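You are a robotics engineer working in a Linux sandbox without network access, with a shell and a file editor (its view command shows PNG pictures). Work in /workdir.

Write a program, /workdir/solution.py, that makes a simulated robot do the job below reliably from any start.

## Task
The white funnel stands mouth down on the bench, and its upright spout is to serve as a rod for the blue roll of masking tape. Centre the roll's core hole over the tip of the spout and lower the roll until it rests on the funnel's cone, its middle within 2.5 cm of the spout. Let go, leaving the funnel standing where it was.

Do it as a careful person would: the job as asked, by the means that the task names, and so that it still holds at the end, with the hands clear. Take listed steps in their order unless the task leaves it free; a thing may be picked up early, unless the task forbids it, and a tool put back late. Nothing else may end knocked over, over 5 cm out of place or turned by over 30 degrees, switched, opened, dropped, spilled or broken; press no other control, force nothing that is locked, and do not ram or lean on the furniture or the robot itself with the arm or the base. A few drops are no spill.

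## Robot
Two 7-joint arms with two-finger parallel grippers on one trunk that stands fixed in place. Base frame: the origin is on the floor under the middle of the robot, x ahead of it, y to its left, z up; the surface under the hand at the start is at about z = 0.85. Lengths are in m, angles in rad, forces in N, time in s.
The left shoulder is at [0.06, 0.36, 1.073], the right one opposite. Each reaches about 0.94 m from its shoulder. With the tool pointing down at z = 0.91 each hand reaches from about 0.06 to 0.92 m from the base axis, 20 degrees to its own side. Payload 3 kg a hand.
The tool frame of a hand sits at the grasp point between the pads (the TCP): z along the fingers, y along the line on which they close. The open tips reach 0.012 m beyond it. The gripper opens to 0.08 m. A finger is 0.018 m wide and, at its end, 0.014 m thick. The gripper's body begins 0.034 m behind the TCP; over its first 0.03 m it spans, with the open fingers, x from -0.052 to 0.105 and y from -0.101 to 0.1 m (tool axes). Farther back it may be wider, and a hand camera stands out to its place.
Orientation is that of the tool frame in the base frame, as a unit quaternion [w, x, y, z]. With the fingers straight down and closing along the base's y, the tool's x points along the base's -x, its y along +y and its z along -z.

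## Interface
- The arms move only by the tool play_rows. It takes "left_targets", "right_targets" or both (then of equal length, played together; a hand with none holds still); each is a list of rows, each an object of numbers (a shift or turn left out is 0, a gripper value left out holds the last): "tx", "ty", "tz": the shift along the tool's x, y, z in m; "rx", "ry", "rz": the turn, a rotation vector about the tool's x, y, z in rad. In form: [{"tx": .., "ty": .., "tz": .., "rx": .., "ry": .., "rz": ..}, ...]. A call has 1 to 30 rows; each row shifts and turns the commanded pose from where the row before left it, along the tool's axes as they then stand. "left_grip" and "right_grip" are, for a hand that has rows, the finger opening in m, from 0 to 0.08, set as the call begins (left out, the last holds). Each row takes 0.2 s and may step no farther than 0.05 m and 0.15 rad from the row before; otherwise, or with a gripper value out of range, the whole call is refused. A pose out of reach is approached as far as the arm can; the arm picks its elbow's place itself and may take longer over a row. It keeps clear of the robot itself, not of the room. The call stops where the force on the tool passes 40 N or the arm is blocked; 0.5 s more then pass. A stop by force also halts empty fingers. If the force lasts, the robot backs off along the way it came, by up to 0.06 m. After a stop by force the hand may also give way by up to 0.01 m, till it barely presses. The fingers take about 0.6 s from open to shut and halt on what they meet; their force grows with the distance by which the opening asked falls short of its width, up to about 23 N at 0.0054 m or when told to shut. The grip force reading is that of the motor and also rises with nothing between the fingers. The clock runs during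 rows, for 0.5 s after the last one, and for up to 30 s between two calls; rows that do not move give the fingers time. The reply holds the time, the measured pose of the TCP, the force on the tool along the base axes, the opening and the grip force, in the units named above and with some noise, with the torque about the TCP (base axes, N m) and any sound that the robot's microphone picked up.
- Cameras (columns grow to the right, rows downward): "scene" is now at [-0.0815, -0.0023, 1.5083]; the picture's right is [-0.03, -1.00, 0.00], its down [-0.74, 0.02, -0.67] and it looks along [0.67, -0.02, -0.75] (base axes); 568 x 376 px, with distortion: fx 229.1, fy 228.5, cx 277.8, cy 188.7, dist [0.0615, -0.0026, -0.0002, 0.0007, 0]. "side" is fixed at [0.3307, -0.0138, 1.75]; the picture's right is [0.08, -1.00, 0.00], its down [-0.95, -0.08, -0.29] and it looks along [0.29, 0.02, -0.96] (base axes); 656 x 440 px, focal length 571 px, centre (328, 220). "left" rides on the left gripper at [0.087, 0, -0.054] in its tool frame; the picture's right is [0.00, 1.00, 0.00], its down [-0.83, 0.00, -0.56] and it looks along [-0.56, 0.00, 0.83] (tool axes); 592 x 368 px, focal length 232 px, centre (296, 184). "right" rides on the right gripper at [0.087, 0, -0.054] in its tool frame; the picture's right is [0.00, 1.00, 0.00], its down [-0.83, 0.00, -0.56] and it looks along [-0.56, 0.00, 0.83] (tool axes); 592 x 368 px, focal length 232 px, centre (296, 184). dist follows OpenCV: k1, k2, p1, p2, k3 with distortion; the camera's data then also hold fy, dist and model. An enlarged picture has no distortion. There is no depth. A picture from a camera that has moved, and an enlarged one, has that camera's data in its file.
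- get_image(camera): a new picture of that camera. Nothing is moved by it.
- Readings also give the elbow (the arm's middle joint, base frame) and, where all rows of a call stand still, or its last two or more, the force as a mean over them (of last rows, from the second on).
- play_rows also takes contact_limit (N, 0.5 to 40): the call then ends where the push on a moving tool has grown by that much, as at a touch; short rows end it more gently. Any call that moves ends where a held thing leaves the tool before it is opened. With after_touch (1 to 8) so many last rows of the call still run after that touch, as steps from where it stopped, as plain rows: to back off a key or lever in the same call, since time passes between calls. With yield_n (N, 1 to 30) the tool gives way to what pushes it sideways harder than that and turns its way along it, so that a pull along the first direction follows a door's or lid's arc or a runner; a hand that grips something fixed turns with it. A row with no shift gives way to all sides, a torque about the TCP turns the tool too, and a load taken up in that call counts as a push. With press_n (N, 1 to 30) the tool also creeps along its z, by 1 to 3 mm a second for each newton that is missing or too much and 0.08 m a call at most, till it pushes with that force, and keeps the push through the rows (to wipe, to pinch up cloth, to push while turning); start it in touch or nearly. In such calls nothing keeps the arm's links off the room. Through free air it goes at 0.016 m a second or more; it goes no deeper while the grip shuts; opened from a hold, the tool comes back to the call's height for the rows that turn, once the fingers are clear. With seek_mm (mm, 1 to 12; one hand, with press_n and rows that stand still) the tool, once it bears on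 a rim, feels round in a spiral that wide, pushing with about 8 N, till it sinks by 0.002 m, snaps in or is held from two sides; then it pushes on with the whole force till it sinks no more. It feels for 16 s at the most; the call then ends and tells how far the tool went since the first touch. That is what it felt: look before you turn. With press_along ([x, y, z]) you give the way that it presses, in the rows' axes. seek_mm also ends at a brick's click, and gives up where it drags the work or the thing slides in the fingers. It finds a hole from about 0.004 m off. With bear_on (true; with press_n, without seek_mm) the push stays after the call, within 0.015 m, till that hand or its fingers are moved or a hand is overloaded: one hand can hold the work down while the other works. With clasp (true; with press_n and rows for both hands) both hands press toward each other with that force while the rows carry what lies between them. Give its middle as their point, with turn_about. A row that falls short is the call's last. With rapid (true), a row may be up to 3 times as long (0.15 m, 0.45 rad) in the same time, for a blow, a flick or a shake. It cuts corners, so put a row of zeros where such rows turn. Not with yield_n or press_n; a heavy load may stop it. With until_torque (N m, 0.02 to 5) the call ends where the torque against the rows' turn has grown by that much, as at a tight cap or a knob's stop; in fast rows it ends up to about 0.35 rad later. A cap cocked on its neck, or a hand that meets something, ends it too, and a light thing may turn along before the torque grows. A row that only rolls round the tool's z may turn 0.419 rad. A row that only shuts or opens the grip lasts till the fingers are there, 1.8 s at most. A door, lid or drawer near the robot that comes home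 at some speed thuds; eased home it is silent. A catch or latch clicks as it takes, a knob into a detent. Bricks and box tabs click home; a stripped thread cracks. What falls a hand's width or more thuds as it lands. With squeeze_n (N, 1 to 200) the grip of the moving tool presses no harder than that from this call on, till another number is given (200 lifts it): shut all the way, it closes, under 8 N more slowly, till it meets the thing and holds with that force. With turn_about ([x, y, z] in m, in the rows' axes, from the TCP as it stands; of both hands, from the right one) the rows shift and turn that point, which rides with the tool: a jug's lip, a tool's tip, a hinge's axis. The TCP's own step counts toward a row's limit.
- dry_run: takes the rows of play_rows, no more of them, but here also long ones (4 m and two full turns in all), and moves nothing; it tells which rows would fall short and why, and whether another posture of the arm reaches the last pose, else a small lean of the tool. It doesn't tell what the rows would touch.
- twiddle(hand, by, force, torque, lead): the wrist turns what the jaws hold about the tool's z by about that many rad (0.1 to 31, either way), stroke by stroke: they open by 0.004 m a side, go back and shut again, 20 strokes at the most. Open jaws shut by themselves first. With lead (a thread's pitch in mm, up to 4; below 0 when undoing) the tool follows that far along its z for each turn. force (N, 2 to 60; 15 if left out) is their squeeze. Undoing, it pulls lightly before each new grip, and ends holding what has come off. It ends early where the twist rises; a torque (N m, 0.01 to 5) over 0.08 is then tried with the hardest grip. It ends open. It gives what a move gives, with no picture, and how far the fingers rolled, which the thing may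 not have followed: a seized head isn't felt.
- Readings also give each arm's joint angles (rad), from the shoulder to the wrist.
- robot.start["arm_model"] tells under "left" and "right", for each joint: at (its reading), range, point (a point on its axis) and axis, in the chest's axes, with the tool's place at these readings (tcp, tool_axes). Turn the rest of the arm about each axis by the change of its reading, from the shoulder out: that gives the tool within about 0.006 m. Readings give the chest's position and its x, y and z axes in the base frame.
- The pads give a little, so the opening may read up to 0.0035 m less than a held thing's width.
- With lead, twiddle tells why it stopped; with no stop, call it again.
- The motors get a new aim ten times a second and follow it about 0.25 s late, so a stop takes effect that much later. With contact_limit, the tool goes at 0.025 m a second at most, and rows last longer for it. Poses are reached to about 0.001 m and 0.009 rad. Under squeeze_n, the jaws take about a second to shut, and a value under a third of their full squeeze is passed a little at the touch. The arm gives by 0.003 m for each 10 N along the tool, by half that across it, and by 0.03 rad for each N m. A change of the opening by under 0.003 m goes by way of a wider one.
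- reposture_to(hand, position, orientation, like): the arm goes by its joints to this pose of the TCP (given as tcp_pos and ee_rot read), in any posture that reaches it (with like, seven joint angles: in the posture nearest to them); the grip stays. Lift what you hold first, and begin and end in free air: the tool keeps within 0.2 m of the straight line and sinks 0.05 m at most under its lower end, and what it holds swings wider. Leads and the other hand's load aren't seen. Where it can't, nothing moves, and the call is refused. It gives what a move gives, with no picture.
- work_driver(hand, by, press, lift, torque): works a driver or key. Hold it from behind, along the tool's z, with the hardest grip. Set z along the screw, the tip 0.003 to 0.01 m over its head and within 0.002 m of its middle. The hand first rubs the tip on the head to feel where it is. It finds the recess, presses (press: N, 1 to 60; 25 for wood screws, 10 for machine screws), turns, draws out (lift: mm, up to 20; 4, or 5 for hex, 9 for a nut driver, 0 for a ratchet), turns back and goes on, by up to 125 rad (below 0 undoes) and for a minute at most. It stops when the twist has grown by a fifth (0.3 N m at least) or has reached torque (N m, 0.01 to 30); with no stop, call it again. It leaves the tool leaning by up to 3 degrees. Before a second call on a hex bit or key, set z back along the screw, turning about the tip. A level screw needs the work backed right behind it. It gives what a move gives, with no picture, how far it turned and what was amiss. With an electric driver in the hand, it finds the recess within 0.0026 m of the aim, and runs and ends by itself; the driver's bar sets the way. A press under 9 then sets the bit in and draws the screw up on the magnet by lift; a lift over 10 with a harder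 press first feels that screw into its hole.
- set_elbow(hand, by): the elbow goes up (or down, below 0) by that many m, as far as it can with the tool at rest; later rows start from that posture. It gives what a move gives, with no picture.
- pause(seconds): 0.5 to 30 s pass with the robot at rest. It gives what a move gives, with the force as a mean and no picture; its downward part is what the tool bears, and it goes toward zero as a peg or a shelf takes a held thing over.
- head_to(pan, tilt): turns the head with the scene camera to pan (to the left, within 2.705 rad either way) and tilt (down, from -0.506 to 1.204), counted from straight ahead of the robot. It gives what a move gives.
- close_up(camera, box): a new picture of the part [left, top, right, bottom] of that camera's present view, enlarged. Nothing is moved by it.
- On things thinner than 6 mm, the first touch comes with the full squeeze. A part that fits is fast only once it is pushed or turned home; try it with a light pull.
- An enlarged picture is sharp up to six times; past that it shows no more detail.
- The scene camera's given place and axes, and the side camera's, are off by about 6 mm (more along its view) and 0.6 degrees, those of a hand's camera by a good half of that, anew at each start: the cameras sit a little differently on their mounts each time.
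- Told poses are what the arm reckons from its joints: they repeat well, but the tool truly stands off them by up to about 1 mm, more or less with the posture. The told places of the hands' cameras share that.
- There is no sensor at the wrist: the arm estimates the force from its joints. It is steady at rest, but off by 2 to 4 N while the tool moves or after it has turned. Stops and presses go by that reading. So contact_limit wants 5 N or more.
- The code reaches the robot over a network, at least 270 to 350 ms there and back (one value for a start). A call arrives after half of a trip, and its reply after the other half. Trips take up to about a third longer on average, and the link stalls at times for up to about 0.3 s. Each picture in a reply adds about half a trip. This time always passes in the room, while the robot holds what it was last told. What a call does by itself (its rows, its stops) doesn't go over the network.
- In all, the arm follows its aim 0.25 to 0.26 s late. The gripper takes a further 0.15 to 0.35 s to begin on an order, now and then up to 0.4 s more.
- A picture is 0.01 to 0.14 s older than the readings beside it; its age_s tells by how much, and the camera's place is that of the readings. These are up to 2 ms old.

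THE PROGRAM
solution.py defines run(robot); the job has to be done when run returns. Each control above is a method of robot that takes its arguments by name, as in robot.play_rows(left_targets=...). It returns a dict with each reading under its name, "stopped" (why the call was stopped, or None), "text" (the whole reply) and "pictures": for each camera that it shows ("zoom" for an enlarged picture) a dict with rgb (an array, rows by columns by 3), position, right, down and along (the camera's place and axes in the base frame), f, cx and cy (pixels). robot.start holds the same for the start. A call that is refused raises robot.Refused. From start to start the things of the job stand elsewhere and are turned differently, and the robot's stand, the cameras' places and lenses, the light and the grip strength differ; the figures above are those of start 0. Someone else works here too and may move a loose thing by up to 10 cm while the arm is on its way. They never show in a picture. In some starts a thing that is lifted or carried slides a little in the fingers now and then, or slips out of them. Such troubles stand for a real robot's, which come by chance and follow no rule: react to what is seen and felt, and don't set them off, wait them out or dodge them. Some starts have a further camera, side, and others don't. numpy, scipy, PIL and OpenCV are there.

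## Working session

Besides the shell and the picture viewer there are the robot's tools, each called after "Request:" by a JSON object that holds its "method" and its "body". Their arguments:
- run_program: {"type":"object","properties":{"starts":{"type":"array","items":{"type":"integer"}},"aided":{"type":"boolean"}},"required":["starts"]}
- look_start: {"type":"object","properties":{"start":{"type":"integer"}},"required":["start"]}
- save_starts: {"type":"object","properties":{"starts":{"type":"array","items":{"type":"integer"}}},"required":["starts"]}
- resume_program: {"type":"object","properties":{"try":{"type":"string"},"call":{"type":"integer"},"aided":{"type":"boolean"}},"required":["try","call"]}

Start 0 reads:
time: 0.0
left_tcp_pos: [0.6049, 0.2005, 1.2031]
left_ee_rot: [0.0, 0.0, 1.0, 0.0]
left_force: [0.0, 0.0, 0.0]
left_wrist_torque: [0.0, 0.0, 0.0]
left_opening: 0.0799
left_finger_force: 0.0
left_joint angles: [0.199, 0.016, 0.087, 1.71, -0.002, 1.415, 0.286]
left_elbow: [0.144, 0.336, 1.3878]
right_tcp_pos: [0.4966, -0.2592, 1.161]
right_ee_rot: [0.0, 0.0, 1.0, 0.0]
right_force: [0.0, 0.0, 0.0]
right_wrist_torque: [0.0, 0.0, 0.0]
right_opening: 0.0799
right_finger_force: 0.1
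right_joint angles: [0.124, -0.354, 0.091, 2.211, 0.031, 1.283, 0.199]
right_elbow: [0.027, -0.357, 1.398]
chest position: [0.0001, 0.0002, 1.073]
chest axes: [[1.0, -0.0002, 0.0], [0.0002, 1.0, 0.0], [0.0, 0.0, 1.0]]
head pan, tilt: [-0.028, 0.841]
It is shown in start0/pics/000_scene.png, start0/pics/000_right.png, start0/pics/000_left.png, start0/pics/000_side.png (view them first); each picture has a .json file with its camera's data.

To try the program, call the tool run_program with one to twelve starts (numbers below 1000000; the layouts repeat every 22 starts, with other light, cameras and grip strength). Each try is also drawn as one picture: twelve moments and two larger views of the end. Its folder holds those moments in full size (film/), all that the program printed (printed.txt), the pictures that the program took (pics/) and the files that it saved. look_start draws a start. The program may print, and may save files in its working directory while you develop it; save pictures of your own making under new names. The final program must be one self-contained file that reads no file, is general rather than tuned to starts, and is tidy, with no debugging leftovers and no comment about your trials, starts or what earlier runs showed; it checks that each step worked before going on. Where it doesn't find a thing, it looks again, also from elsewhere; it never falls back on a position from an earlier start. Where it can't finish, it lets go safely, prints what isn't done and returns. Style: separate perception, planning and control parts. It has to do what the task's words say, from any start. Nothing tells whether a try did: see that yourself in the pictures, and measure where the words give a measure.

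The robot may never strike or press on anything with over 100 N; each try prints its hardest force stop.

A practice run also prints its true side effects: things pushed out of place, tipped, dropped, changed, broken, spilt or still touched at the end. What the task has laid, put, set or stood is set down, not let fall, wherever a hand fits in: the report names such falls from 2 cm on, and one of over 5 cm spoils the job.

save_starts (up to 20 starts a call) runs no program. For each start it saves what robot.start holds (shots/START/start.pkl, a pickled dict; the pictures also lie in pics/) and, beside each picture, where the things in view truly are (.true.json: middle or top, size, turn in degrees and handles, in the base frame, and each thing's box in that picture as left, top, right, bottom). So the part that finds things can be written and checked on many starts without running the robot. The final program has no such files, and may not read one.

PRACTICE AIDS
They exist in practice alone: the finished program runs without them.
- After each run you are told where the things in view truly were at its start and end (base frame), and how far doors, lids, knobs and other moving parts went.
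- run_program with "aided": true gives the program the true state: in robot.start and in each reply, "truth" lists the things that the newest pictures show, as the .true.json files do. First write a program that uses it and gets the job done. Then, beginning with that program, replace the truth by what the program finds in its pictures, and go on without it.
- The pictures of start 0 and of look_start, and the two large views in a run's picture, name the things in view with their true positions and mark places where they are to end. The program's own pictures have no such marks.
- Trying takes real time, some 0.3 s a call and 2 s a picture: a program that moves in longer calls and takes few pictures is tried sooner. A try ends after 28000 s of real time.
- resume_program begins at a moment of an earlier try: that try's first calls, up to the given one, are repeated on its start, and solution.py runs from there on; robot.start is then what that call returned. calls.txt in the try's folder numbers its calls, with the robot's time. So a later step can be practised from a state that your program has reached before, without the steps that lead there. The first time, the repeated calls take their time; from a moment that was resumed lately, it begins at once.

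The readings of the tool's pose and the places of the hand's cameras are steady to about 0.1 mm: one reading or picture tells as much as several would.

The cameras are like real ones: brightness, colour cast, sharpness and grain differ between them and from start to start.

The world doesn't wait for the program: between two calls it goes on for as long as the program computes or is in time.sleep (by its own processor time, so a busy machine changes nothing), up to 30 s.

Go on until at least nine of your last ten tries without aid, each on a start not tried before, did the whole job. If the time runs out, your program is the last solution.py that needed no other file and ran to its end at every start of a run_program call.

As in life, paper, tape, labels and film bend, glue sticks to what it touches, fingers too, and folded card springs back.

```bash
cd /workdir; ls -laR . | head -50; cat start0/pics/*.json; nproc; python3 -c "import cv2, scipy, numpy; print(cv2.__version__, scipy.__version__, numpy.__version__)"
```

```text
.:
total 16
drwxr-xr-x  4 agent agent 4096 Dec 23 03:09 .
drwxr-xr-x 22 root  root  4096 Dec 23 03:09 ..
drwxr-xr-x  2 agent agent 4096 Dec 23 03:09 pics
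drwxr-xr-x  3 agent agent 4096 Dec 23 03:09 start0

./pics:
total 8
drwxr-xr-x 2 agent agent 4096 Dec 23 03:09 .
drwxr-xr-x 4 agent agent 4096 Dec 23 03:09 ..

./start0:
total 12
drwxr-xr-x 3 agent agent 4096 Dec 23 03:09 .
drwxr-xr-x 4 agent agent 4096 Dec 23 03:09 ..
drwxr-xr-x 2 agent agent 4096 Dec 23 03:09 pics

./start0/pics:
total 1348
drwxr-xr-x 2 agent agent   4096 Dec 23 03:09 .
drwxr-xr-x 3 agent agent   4096 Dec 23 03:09 ..
-rw-r--r-- 1 agent agent    196 Jan  1  1970 000_left.json
-rw-r--r-- 1 agent agent 354114 Jan  1  1970 000_left.png
-rw-r--r-- 1 agent agent    197 Jan  1  1970 000_right.json
-rw-r--r-- 1 agent agent 297342 Jan  1  1970 000_right.png
-rw-r--r-- 1 agent agent    279 Jan  1  1970 000_scene.json
-rw-r--r-- 1 agent agent 340744 Jan  1  1970 000_scene.png
-rw-r--r-- 1 agent agent    197 Jan  1  1970 000_side.json
-rw-r--r-- 1 agent agent 356345 Jan  1  1970 000_side.png
{"position": [0.5183, 0.1996, 1.2563], "right": [-0.0005, 1.0, -0.0024], "down": [0.8264, 0.0018, 0.5631], "along": [0.5631, -0.0016, -0.8264], "f": 232.3, "cx": 296.0, "cy": 184.0, "age_s": 0.11}{"position": [0.4087, -0.259, 1.2148], "right": [-0.0009, 1.0, -0.0026], "down": [0.8266, 0.0022, 0.5628], "along": [0.5628, -0.0016, -0.8266], "f": 232.3, "cx": 296.0, "cy": 184.0, "age_s": 0.133}{"position": [-0.0815, -0.0023, 1.5083], "right": [-0.0283, -0.9996, 0.0], "down": [-0.7448, 0.0211, -0.667], "along": [0.6667, -0.0188, -0.7451], "f": 229.1, "cx": 277.8, "cy": 188.7, "fy": 228.5, "dist": [0.0615, -0.0026, -0.0002, 0.0007, 0], "model": "radial", "age_s": 0.104}{"position": [0.3307, -0.0138, 1.75], "right": [0.0799, -0.9968, 0.0], "down": [-0.9536, -0.0764, -0.2912], "along": [0.2903, 0.0233, -0.9567], "f": 570.7, "cx": 328.0, "cy": 220.0, "age_s": 0.136}2
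4.12.0 1.16.1 2.3.5
```

View /workdir/start0/pics/000_scene.png

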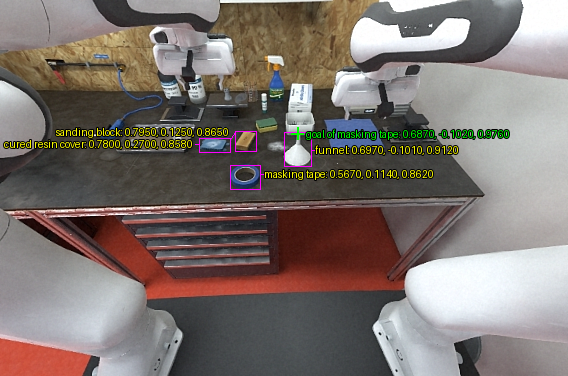

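View /workdir/start0/pics/000_right.png

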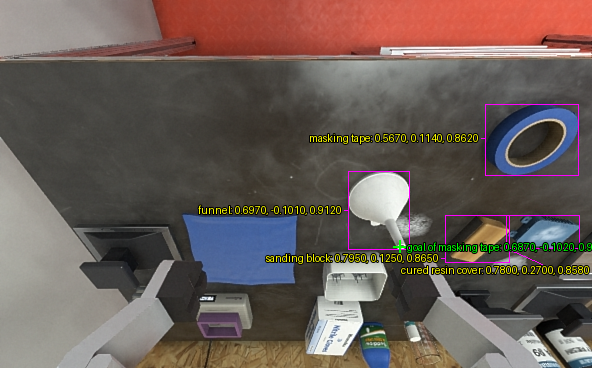

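View /workdir/start0/pics/000_left.png

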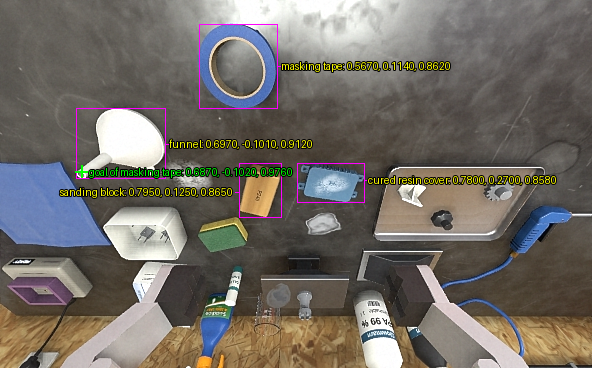

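View /workdir/start0/pics/000_side.png

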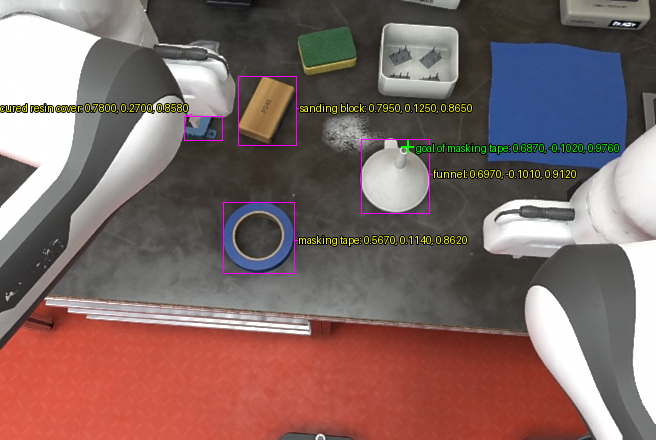

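Request:
{"method": "save_starts", "body": {"starts": [0,1,2,3,4,5,6,7,8,9,10,11,12,13,14,15,16,17,18,19]}}

```text
shots/0: start.pkl, pics/000_scene.true.json, pics/000_right.true.json, pics/000_left.true.json, pics/000_side.true.json
shots/1: start.pkl, pics/000_scene.true.json, pics/000_right.true.json, pics/000_left.true.json, pics/000_side.true.json
shots/2: start.pkl, pics/000_scene.true.json, pics/000_right.true.json, pics/000_left.true.json, pics/000_side.true.json
shots/3: start.pkl, pics/000_scene.true.json, pics/000_right.true.json, pics/000_left.true.json, pics/000_side.true.json
shots/4: start.pkl, pics/000_scene.true.json, pics/000_right.true.json, pics/000_left.true.json, pics/000_side.true.json
shots/5: start.pkl, pics/000_scene.true.json, pics/000_right.true.json, pics/000_left.true.json, pics/000_side.true.json
shots/6: start.pkl, pics/000_scene.true.json, pics/000_right.true.json, pics/000_left.true.json, pics/000_side.true.json
shots/7: start.pkl, pics/000_scene.true.json, pics/000_right.true.json, pics/000_left.true.json, pics/000_side.true.json
shots/8: start.pkl, pics/000_scene.true.json, pics/000_right.true.json, pics/000_left.true.json, pics/000_side.true.json
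shots/9: start.pkl, pics/000_scene.true.json, pics/000_right.true.json, pics/000_left.true.json, pics/000_side.true.json
shots/10: start.pkl, pics/000_scene.true.json, pics/000_right.true.json, pics/000_left.true.json, pics/000_side.true.json
shots/11: start.pkl, pics/000_scene.true.json, pics/000_right.true.json, pics/000_left.true.json, pics/000_side.true.json
shots/12: start.pkl, pics/000_scene.true.json, pics/000_right.true.json, pics/000_left.true.json, pics/000_side.true.json
shots/13: start.pkl, pics/000_scene.true.json, pics/000_right.true.json, pics/000_left.true.json, pics/000_side.true.json
shots/14: start.pkl, pics/000_scene.true.json, pics/000_right.true.json, pics/000_left.true.json, pics/000_side.true.json
shots/15: start.pkl, pics/000_scene.true.json, pics/000_right.true.json, pics/000_left.true.json, pics/000_side.true.json
shots/16: start.pkl, pics/000_scene.true.json, pics/000_right.true.json, pics/000_left.true.json, pics/000_side.true.json
shots/17: start.pkl, pics/000_scene.true.json, pics/000_right.true.json, pics/000_left.true.json, pics/000_side.true.json
shots/18: start.pkl, pics/000_scene.true.json, pics/000_right.true.json, pics/000_left.true.json, pics/000_side.true.json
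shots/19: start.pkl, pics/000_scene.true.json, pics/000_right.true.json, pics/000_left.true.json, pics/000_side.true.json
```

```bash
cd /workdir; ls shots/0 shots/0/pics; cat shots/0/pics/000_scene.true.json; python3 -c "
import pickle
d=pickle.load(open('shots/0/start.pkl','rb'))
for k,v in d.items():
    if k=='pictures':
        for c,p in v.items(): print(c,{a:(b if a!='rgb' else (b.shape,b.dtype)) for a,b in p.items()})
    else: print(k,repr(v))
"
```

```text
shots/0:
pics
start.pkl

shots/0/pics:
000_left.json
000_left.png
000_left.true.json
000_right.json
000_right.png
000_right.true.json
000_scene.json
000_scene.png
000_scene.true.json
000_side.json
000_side.png
000_side.true.json
{"time_s": 0.0, "things": [{"name": "masking tape", "centre": [0.567, 0.114, 0.862], "size": [0.112, 0.112, 0.025], "yaw": -123.0, "tilt": 0, "foot_top_z": [0.85, 0.875], "box": [230, 165, 260, 189]}, {"name": "funnel", "centre": [0.697, -0.101, 0.912], "size": [0.135, 0.115, 0.125], "yaw": 8.0, "tilt": 0, "foot_top_z": [0.85, 0.975], "box": [284, 132, 311, 166]}, {"name": "cured resin cover", "centre": [0.78, 0.27, 0.858], "size": [0.13, 0.07, 0.016], "yaw": -101.0, "tilt": 0, "foot_top_z": [0.85, 0.866], "box": [199, 138, 230, 152]}, {"name": "sanding block", "centre": [0.795, 0.125, 0.865], "size": [0.108, 0.063, 0.03], "yaw": -18.0, "tilt": 0, "foot_top_z": [0.85, 0.88], "box": [235, 131, 256, 151]}]}stopped None
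text 'time: 0.0\nleft_tcp_pos: [0.6049, 0.2005, 1.2031]\nleft_ee_rot: [0.0, 0.0, 1.0, 0.0]\nleft_force: [0.0, 0.0, 0.0]\nleft_wrist_torque: [0.0, 0.0, 0.0]\nleft_opening: 0.0799\nleft_finger_force: 0.0\nleft_joint angles: [0.199, 0.016, 0.087, 1.71, -0.002, 1.415, 0.286]\nleft_elbow: [0.144, 0.336, 1.3878]\nright_tcp_pos: [0.4966, -0.2592, 1.161]\nright_ee_rot: [0.0, 0.0, 1.0, 0.0]\nright_force: [0.0, 0.0, 0.0]\nright_wrist_torque: [0.0, 0.0, 0.0]\nright_opening: 0.0799\nright_finger_force: 0.1\nright_joint angles: [0.124, -0.354, 0.091, 2.211, 0.031, 1.283, 0.199]\nright_elbow: [0.027, -0.357, 1.398]\nchest position: [0.0001, 0.0002, 1.073]\nchest axes: [[1.0, -0.0002, 0.0], [0.0002, 1.0, 0.0], [0.0, 0.0, 1.0]]\nhead pan, tilt: [-0.028, 0.841]'
time 0.0
left_tcp_pos [0.6049, 0.2005, 1.2031]
left_ee_rot [0.0, 0.0, 1.0, 0.0]
left_force [0.0, 0.0, 0.0]
left_wrist_torque [0.0, 0.0, 0.0]
left_opening 0.0799
left_finger_force 0.0
left_joint angles [0.199, 0.016, 0.087, 1.71, -0.002, 1.415, 0.286]
left_elbow [0.144, 0.336, 1.3878]
right_tcp_pos [0.4966, -0.2592, 1.161]
right_ee_rot [0.0, 0.0, 1.0, 0.0]
right_force [0.0, 0.0, 0.0]
right_wrist_torque [0.0, 0.0, 0.0]
right_opening 0.0799
right_finger_force 0.1
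right_joint angles [0.124, -0.354, 0.091, 2.211, 0.031, 1.283, 0.199]
right_elbow [0.027, -0.357, 1.398]
chest position [0.0001, 0.0002, 1.073]
chest axes [[1.0, -0.0002, 0.0], [0.0002, 1.0, 0.0], [0.0, 0.0, 1.0]]
head pan, tilt [-0.028, 0.841]
scene {'position': array([-0.0815, -0.0023,  1.5083]), 'right': array([-0.0283, -0.9996,  0.    ]), 'down': array([-0.7448,  0.0211, -0.667 ]), 'along': array([ 0.6667, -0.0188, -0.7451]), 'f': 229.1, 'cx': 277.8, 'cy': 188.7, 'fy': 228.5, 'dist': array([ 0.0615, -0.0026, -0.0002,  0.0007,  0.    ]), 'model': 'radial', 'age_s': 0.104, 'rgb': ((376, 568, 3), dtype('uint8'))}
right {'position': array([ 0.4087, -0.259 ,  1.2148]), 'right': array([-9.0e-04,  1.0e+00, -2.6e-03]), 'down': array([0.8266, 0.0022, 0.5628]), 'along': array([ 0.5628, -0.0016, -0.8266]), 'f': 232.3, 'cx': 296.0, 'cy': 184.0, 'age_s': 0.133, 'rgb': ((368, 592, 3), dtype('uint8'))}
left {'position': array([0.5183, 0.1996, 1.2563]), 'right': array([-5.0e-04,  1.0e+00, -2.4e-03]), 'down': array([0.8264, 0.0018, 0.5631]), 'along': array([ 0.5631, -0.0016, -0.8264]), 'f': 232.3, 'cx': 296.0, 'cy': 184.0, 'age_s': 0.11, 'rgb': ((368, 592, 3), dtype('uint8'))}
side {'position': array([ 0.3307, -0.0138,  1.75  ]), 'right': array([ 0.0799, -0.9968,  0.    ]), 'down': array([-0.9536, -0.0764, -0.2912]), 'along': array([ 0.2903,  0.0233, -0.9567]), 'f': 570.7, 'cx': 328.0, 'cy': 220.0, 'age_s': 0.136, 'rgb': ((440, 656, 3), dtype('uint8'))}
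arm_model {'left': {'at': [0.19897, 0.01588, 0.08657, 1.70972, -0.0014, 1.41599, 0.28571], 'range': [[-2.86234, 2.86234], [-1.72788, 1.72788], [-2.86234, 2.86234], [0.10472, 3.03687], [-2.86234, 2.86234], [-0.57596, 3.12414], [-3.64774, 2.07694]], 'point': [[0.06, 0.36, 0.0], [0.06, 0.36, 0.0], [0.0649, 0.359, 0.316], [0.1441, 0.3358, 0.3147], [0.5203, 0.2253, 0.337], [0.5203, 0.2253, 0.337], [0.6047, 0.2005, 0.23]], 'axis': [[0.0, 0.0, -1.0], [0.1977, 0.9803, 0.0], [-0.0155, 0.0031, -0.9999], [0.2818, 0.9595, -0.0014], [-0.948, 0.2786, 0.1541], [0.282, 0.9594, 0.0], [-0.0002, 0.0001, 1.0]], 'slides': [False, False, False, False, False, False, False], 'tcp': [0.6048, 0.2005, 0.13], 'tool_axes': [[-1.0, 0.0001, -0.0002], [0.0001, 1.0, -0.0001], [0.0002, -0.0001, -1.0]]}, 'right': {'at': [0.12357, -0.35395, 0.09058, 2.21098, 0.03229, 1.28317, 0.19914], 'range': [[-2.86234, 2.86234], [-1.72788, 1.72788], [-2.86234, 2.86234], [0.10472, 3.03687], [-2.86234, 2.86234], [-0.57596, 3.12414], [-3.64774, 2.07694]], 'point': [[0.06, -0.36, 0.0], [0.06, -0.36, 0.0], [-0.0487, -0.3735, 0.2964], [0.0268, -0.3566, 0.3249], [0.4102, -0.2765, 0.2951], [0.4102, -0.2765, 0.2951], [0.4965, -0.2591, 0.1881]], 'axis': [[0.0, 0.0, 1.0], [-0.1232, 0.9924, 0.0], [-0.344, -0.0427, 0.938], [-0.2068, 0.9779, -0.0313], [0.94, 0.1898, -0.2834], [-0.198, 0.9802, -0.0004], [0.0004, -0.0004, -1.0]], 'slides': [False, False, False, False, False, False, False], 'tcp': [0.4965, -0.2591, 0.0881], 'tool_axes': [[-1.0, -0.0002, -0.0004], [-0.0002, 1.0, -0.0004], [0.0004, -0.0004, -1.0]]}}
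```

Request:
{"method": "save_starts", "body": {"starts": [20,21,22,23,24,25,26,27,28,29,30,31,32,33,34,35,36,37,38,39]}}

```text
shots/20: start.pkl, pics/000_scene.true.json, pics/000_right.true.json, pics/000_left.true.json, pics/000_side.true.json
shots/21: start.pkl, pics/000_scene.true.json, pics/000_right.true.json, pics/000_left.true.json, pics/000_side.true.json
shots/22: start.pkl, pics/000_scene.true.json, pics/000_right.true.json, pics/000_left.true.json, pics/000_side.true.json
shots/23: start.pkl, pics/000_scene.true.json, pics/000_right.true.json, pics/000_left.true.json, pics/000_side.true.json
shots/24: start.pkl, pics/000_scene.true.json, pics/000_right.true.json, pics/000_left.true.json, pics/000_side.true.json
shots/25: start.pkl, pics/000_scene.true.json, pics/000_right.true.json, pics/000_left.true.json, pics/000_side.true.json
shots/26: start.pkl, pics/000_scene.true.json, pics/000_right.true.json, pics/000_left.true.json, pics/000_side.true.json
shots/27: start.pkl, pics/000_scene.true.json, pics/000_right.true.json, pics/000_left.true.json, pics/000_side.true.json
shots/28: start.pkl, pics/000_scene.true.json, pics/000_right.true.json, pics/000_left.true.json, pics/000_side.true.json
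shots/29: start.pkl, pics/000_scene.true.json, pics/000_right.true.json, pics/000_left.true.json, pics/000_side.true.json
shots/30: start.pkl, pics/000_scene.true.json, pics/000_right.true.json, pics/000_left.true.json, pics/000_side.true.json
shots/31: start.pkl, pics/000_scene.true.json, pics/000_right.true.json, pics/000_left.true.json, pics/000_side.true.json
shots/32: start.pkl, pics/000_scene.true.json, pics/000_right.true.json, pics/000_left.true.json, pics/000_side.true.json
shots/33: start.pkl, pics/000_scene.true.json, pics/000_right.true.json, pics/000_left.true.json, pics/000_side.true.json
shots/34: start.pkl, pics/000_scene.true.json, pics/000_right.true.json, pics/000_left.true.json, pics/000_side.true.json
shots/35: start.pkl, pics/000_scene.true.json, pics/000_right.true.json, pics/000_left.true.json, pics/000_side.true.json
shots/36: start.pkl, pics/000_scene.true.json, pics/000_right.true.json, pics/000_left.true.json, pics/000_side.true.json
shots/37: start.pkl, pics/000_scene.true.json, pics/000_right.true.json, pics/000_left.true.json, pics/000_side.true.json
shots/38: start.pkl, pics/000_scene.true.json, pics/000_right.true.json, pics/000_left.true.json, pics/000_side.true.json
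shots/39: start.pkl, pics/000_scene.true.json, pics/000_right.true.json, pics/000_left.true.json, pics/000_side.true.json
```

```bash
cd /workdir; mkdir -p dev; cat > dev/common.py <<'E'
import pickle, json, glob, numpy as np, cv2
def load(s):
    d=pickle.load(open(f'/workdir/shots/{s}/start.pkl','rb'))
    t={}
    for f in glob.glob(f'/workdir/shots/{s}/pics/*.true.json'):
        for th in json.load(open(f))['things']: t[th['name']]=th
    return d,t
def sheet(ims,cols,path):
    h=max(i.shape[0] for i in ims); w=max(i.shape[1] for i in ims)
    rows=(len(ims)+cols-1)//cols
    o=np.zeros((rows*h,cols*w,3),np.uint8)
    for k,i in enumerate(ims):
        o[k//cols*h:k//cols*h+i.shape[0],k%cols*w:k%cols*w+i.shape[1]]=i
    cv2.imwrite(path,o[...,::-1])
E
cd dev; python3 -c "
from common import *
for s in range(40):
    d,t=load(s)
    a=t.get('masking tape');f=t.get('funnel')
    print(s,'side' in d['pictures'],a['centre'],a['size'],a['tilt'],f['centre'],f['size'],f['yaw'],f['foot_top_z'],d['left_tcp_pos'],d['right_tcp_pos'],d['head pan, tilt'],[k for k in t if k not in('funnel','masking tape')])
for c in ['scene','left','right']:
  for b in (0,12):
    ims=[]
    for s in range(b,b+12):
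        d,t=load(s); im=d['pictures'][c]['rgb'].copy(); cv2.putText(im,str(s),(5,20),0,0.7,(255,255,0),2); ims.append(im)
    sheet(ims,3,f'sheet_{c}{b}.png')
"
```

```text
0 True [0.567, 0.114, 0.862] [0.112, 0.112, 0.025] 0 [0.697, -0.101, 0.912] [0.135, 0.115, 0.125] 8.0 [0.85, 0.975] [0.6049, 0.2005, 1.2031] [0.4966, -0.2592, 1.161] [-0.028, 0.841] ['cured resin cover', 'sanding block']
1 True [0.632, 0.137, 0.862] [0.112, 0.112, 0.025] 0 [0.849, -0.167, 0.912] [0.135, 0.115, 0.125] -78.0 [0.85, 0.975] [0.6112, 0.2008, 1.1348] [0.5606, -0.2245, 1.2255] [-0.19, 0.565] ['cured resin cover', 'sanding block', 'resin bracket']
2 True [0.562, 0.217, 0.862] [0.112, 0.112, 0.025] 0 [0.628, -0.08, 0.912] [0.135, 0.115, 0.125] -102.0 [0.85, 0.975] [0.5157, 0.288, 1.2144] [0.5925, -0.1134, 1.1523] [-0.175, 0.913] ['sanding block', 'support scrap']
3 True [0.667, 0.162, 0.862] [0.112, 0.112, 0.025] 0 [0.67, -0.176, 0.912] [0.135, 0.115, 0.125] 10.0 [0.85, 0.975] [0.5227, 0.1941, 1.1277] [0.4979, -0.225, 1.1287] [0.112, 0.691] ['cured resin cover', 'resin bracket', 'sanding block']
4 True [0.593, 0.149, 0.862] [0.112, 0.112, 0.025] 0 [0.709, -0.138, 0.912] [0.135, 0.115, 0.125] -159.0 [0.85, 0.975] [0.5351, 0.2184, 1.1845] [0.5091, -0.1829, 1.1962] [-0.183, 0.611] ['cured resin cover']
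5 True [0.664, 0.071, 0.862] [0.112, 0.112, 0.025] 0 [0.649, -0.088, 0.912] [0.135, 0.115, 0.125] -4.0 [0.85, 0.975] [0.4729, 0.2157, 1.1652] [0.5609, -0.2319, 1.1702] [-0.335, 0.592] []
6 True [0.627, 0.2, 0.862] [0.112, 0.112, 0.025] 0 [0.642, -0.431, 0.912] [0.135, 0.115, 0.125] -94.0 [0.85, 0.975] [0.5834, 0.0919, 1.1656] [0.5884, -0.3201, 1.1709] [-0.284, 0.724] ['sanding block', 'cured resin cover', 'microfibre cloth']
7 True [0.68, 0.093, 0.862] [0.112, 0.112, 0.025] 0 [0.626, -0.115, 0.912] [0.135, 0.115, 0.125] -87.0 [0.85, 0.975] [0.4821, 0.204, 1.1753] [0.5332, -0.1943, 1.1417] [0.157, 0.627] []
8 True [0.561, 0.0, 0.862] [0.112, 0.112, 0.025] 0 [0.614, -0.263, 0.912] [0.135, 0.115, 0.125] 90.0 [0.85, 0.975] [0.5101, 0.0979, 1.1502] [0.5227, -0.4142, 1.1817] [-0.002, 0.86] ['sanding block', 'cured resin cover']
9 True [0.671, 0.151, 0.862] [0.112, 0.112, 0.025] 0 [0.804, -0.095, 0.912] [0.135, 0.115, 0.125] -179.0 [0.85, 0.975] [0.5611, 0.329, 1.2081] [0.637, -0.2831, 1.1492] [0.168, 0.511] ['support scrap', 'microfibre cloth', 'scrap tub']
10 True [0.514, 0.204, 0.862] [0.112, 0.112, 0.025] 0 [0.637, -0.408, 0.912] [0.135, 0.115, 0.125] 77.0 [0.85, 0.975] [0.5088, 0.1654, 1.1834] [0.4517, -0.3616, 1.2143] [-0.244, 0.644] ['cured resin cover', 'sanding block']
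11 True [0.551, 0.293, 0.862] [0.112, 0.112, 0.025] 0 [0.534, -0.424, 0.912] [0.135, 0.115, 0.125] -113.0 [0.85, 0.975] [0.5018, 0.1887, 1.1581] [0.5546, -0.3348, 1.119] [-0.059, 0.909] ['cured resin cover', 'microfibre cloth', 'sanding block', 'support scrap']
12 True [0.56, 0.092, 0.862] [0.112, 0.112, 0.025] 0 [0.533, -0.263, 0.912] [0.135, 0.115, 0.125] 60.0 [0.85, 0.975] [0.5075, 0.1753, 1.156] [0.5904, -0.3486, 1.1537] [-0.368, 0.92] ['cured resin cover', 'microfibre cloth', 'sanding block', 'scrap tub', 'resin bracket']
13 True [0.704, 0.095, 0.862] [0.112, 0.112, 0.025] 0 [0.681, -0.414, 0.912] [0.135, 0.115, 0.125] -107.0 [0.85, 0.975] [0.5649, 0.1561, 1.1908] [0.4709, -0.3854, 1.1856] [-0.106, 0.703] []
14 True [0.698, 0.163, 0.862] [0.112, 0.112, 0.025] 0 [0.77, -0.268, 0.912] [0.135, 0.115, 0.125] -73.0 [0.85, 0.975] [0.5845, 0.2152, 1.1373] [0.4826, -0.1912, 1.1973] [0.143, 0.511] ['cured resin cover', 'resin bracket', 'sanding block']
15 True [0.723, -0.013, 0.862] [0.112, 0.112, 0.025] 0 [0.7, -0.186, 0.912] [0.135, 0.115, 0.125] 6.0 [0.85, 0.975] [0.5501, 0.1283, 1.1636] [0.5547, -0.4054, 1.1861] [0.045, 0.702] []
16 True [0.697, 0.009, 0.862] [0.112, 0.112, 0.025] 0 [0.636, -0.381, 0.912] [0.135, 0.115, 0.125] 163.0 [0.85, 0.975] [0.5672, 0.0373, 1.1276] [0.4806, -0.3703, 1.2008] [-0.154, 0.565] ['sanding block', 'cured resin cover']
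17 True [0.561, 0.325, 0.862] [0.112, 0.112, 0.025] 0 [0.551, -0.214, 0.912] [0.135, 0.115, 0.125] -83.0 [0.85, 0.975] [0.495, 0.3021, 1.2098] [0.6265, -0.254, 1.1564] [-0.119, 0.778] ['scrap tub', 'microfibre cloth']
18 True [0.686, 0.139, 0.862] [0.112, 0.112, 0.025] 0 [0.748, -0.071, 0.912] [0.135, 0.115, 0.125] -29.0 [0.85, 0.975] [0.5228, 0.2445, 1.2207] [0.5791, -0.2117, 1.1293] [-0.145, 0.827] ['support scrap']
19 True [0.644, -0.015, 0.862] [0.112, 0.112, 0.025] 0 [0.677, -0.185, 0.912] [0.135, 0.115, 0.125] 159.0 [0.85, 0.975] [0.5558, 0.0881, 1.1802] [0.4433, -0.3369, 1.1723] [-0.166, 0.742] []
20 True [0.703, 0.078, 0.862] [0.112, 0.112, 0.025] 0 [0.69, -0.207, 0.912] [0.135, 0.115, 0.125] 69.0 [0.85, 0.975] [0.5559, 0.1378, 1.1738] [0.5131, -0.3146, 1.175] [0.157, 0.805] ['cured resin cover', 'sanding block']
21 True [0.612, 0.436, 0.862] [0.112, 0.112, 0.025] 0 [0.65, 0.003, 0.912] [0.135, 0.115, 0.125] -165.0 [0.85, 0.975] [0.4646, 0.4211, 1.1225] [0.5111, -0.0625, 1.179] [0.119, 0.702] []
22 True [0.567, 0.114, 0.862] [0.112, 0.112, 0.025] 0 [0.697, -0.101, 0.912] [0.135, 0.115, 0.125] 8.0 [0.85, 0.975] [0.5014, 0.2797, 1.1594] [0.6245, -0.2154, 1.2124] [-0.038, 0.627] ['cured resin cover', 'support scrap', 'sanding block', 'scrap tub', 'resin bracket']
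23 True [0.632, 0.137, 0.862] [0.112, 0.112, 0.025] 0 [0.849, -0.167, 0.912] [0.135, 0.115, 0.125] -78.0 [0.85, 0.975] [0.4907, 0.1683, 1.1567] [0.6128, -0.2478, 1.146] [0.07, 0.763] []
24 True [0.562, 0.217, 0.862] [0.112, 0.112, 0.025] 0 [0.628, -0.08, 0.912] [0.135, 0.115, 0.125] -102.0 [0.85, 0.975] [0.483, 0.2415, 1.1878] [0.6351, -0.2016, 1.2049] [-0.007, 0.738] []
25 True [0.667, 0.162, 0.862] [0.112, 0.112, 0.025] 0 [0.67, -0.176, 0.912] [0.135, 0.115, 0.125] 10.0 [0.85, 0.975] [0.5669, 0.2271, 1.2142] [0.4983, -0.2773, 1.1682] [-0.223, 0.557] ['cured resin cover']
26 True [0.593, 0.149, 0.862] [0.112, 0.112, 0.025] 0 [0.709, -0.138, 0.912] [0.135, 0.115, 0.125] -159.0 [0.85, 0.975] [0.4892, 0.2142, 1.1373] [0.5432, -0.2331, 1.2008] [0.012, 0.543] ['cured resin cover']
27 True [0.664, 0.071, 0.862] [0.112, 0.112, 0.025] 0 [0.649, -0.088, 0.912] [0.135, 0.115, 0.125] -4.0 [0.85, 0.975] [0.5923, 0.2241, 1.185] [0.5229, -0.2185, 1.1613] [-0.29, 0.867] ['cured resin cover', 'resin bracket']
28 True [0.627, 0.2, 0.862] [0.112, 0.112, 0.025] 0 [0.642, -0.431, 0.912] [0.135, 0.115, 0.125] -94.0 [0.85, 0.975] [0.4938, 0.1668, 1.1783] [0.5737, -0.3349, 1.2176] [-0.079, 0.887] ['sanding block', 'cured resin cover']
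29 True [0.68, 0.093, 0.862] [0.112, 0.112, 0.025] 0 [0.627, -0.115, 0.912] [0.135, 0.115, 0.125] -87.0 [0.85, 0.975] [0.5826, 0.2726, 1.1802] [0.461, -0.2539, 1.2178] [0.026, 0.567] ['cured resin cover']
30 True [0.561, 0.0, 0.862] [0.112, 0.112, 0.025] 0 [0.614, -0.263, 0.912] [0.135, 0.115, 0.125] 90.0 [0.85, 0.975] [0.631, 0.1572, 1.2286] [0.5354, -0.4212, 1.2238] [-0.229, 0.845] ['cured resin cover', 'sanding block']
31 True [0.671, 0.151, 0.862] [0.112, 0.112, 0.025] 0 [0.804, -0.095, 0.912] [0.135, 0.115, 0.125] -179.0 [0.85, 0.975] [0.6128, 0.33, 1.1519] [0.5618, -0.274, 1.2254] [-0.059, 0.578] ['resin bracket', 'cured resin cover', 'steel drip tray', 'resin gear', 'sanding block']
32 True [0.514, 0.204, 0.862] [0.112, 0.112, 0.025] 0 [0.637, -0.408, 0.912] [0.135, 0.115, 0.125] 77.0 [0.85, 0.975] [0.6122, 0.0955, 1.1474] [0.5154, -0.3342, 1.1519] [-0.276, 0.81] ['sanding block', 'cured resin cover', 'sponge', 'resin bracket']
33 True [0.551, 0.293, 0.862] [0.112, 0.112, 0.025] 0 [0.534, -0.424, 0.912] [0.135, 0.115, 0.125] -113.0 [0.85, 0.975] [0.5888, 0.1722, 1.1463] [0.5574, -0.3045, 1.2006] [-0.195, 0.698] ['cured resin cover', 'sanding block', 'resin bracket']
34 True [0.56, 0.092, 0.862] [0.112, 0.112, 0.025] 0 [0.533, -0.263, 0.912] [0.135, 0.115, 0.125] 60.0 [0.85, 0.975] [0.591, 0.189, 1.1388] [0.5459, -0.3572, 1.2114] [0.024, 0.719] ['cured resin cover', 'resin bracket', 'sanding block', 'steel drip tray']
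35 True [0.704, 0.095, 0.862] [0.112, 0.112, 0.025] 0 [0.681, -0.414, 0.912] [0.135, 0.115, 0.125] -107.0 [0.85, 0.975] [0.5497, 0.157, 1.1432] [0.5195, -0.3947, 1.1366] [-0.133, 0.869] ['cured resin cover']
36 True [0.698, 0.163, 0.862] [0.112, 0.112, 0.025] 0 [0.77, -0.268, 0.912] [0.135, 0.115, 0.125] -73.0 [0.85, 0.975] [0.6332, 0.2147, 1.1842] [0.5111, -0.2948, 1.1319] [-0.094, 0.705] ['cured resin cover', 'resin bracket', 'sanding block']
37 True [0.723, -0.013, 0.862] [0.112, 0.112, 0.025] 0 [0.7, -0.186, 0.912] [0.135, 0.115, 0.125] 6.0 [0.85, 0.975] [0.5161, 0.142, 1.1969] [0.519, -0.3503, 1.1861] [-0.185, 0.826] []
38 True [0.697, 0.009, 0.862] [0.112, 0.112, 0.025] 0 [0.636, -0.381, 0.912] [0.135, 0.115, 0.125] 163.0 [0.85, 0.975] [0.6125, 0.1234, 1.137] [0.5251, -0.3975, 1.16] [-0.45, 0.653] ['cured resin cover', 'sanding block']
39 True [0.561, 0.325, 0.862] [0.112, 0.112, 0.025] 0 [0.551, -0.214, 0.912] [0.135, 0.115, 0.125] -83.0 [0.85, 0.975] [0.4542, 0.2519, 1.1198] [0.5363, -0.1346, 1.1589] [-0.082, 0.883] []
```

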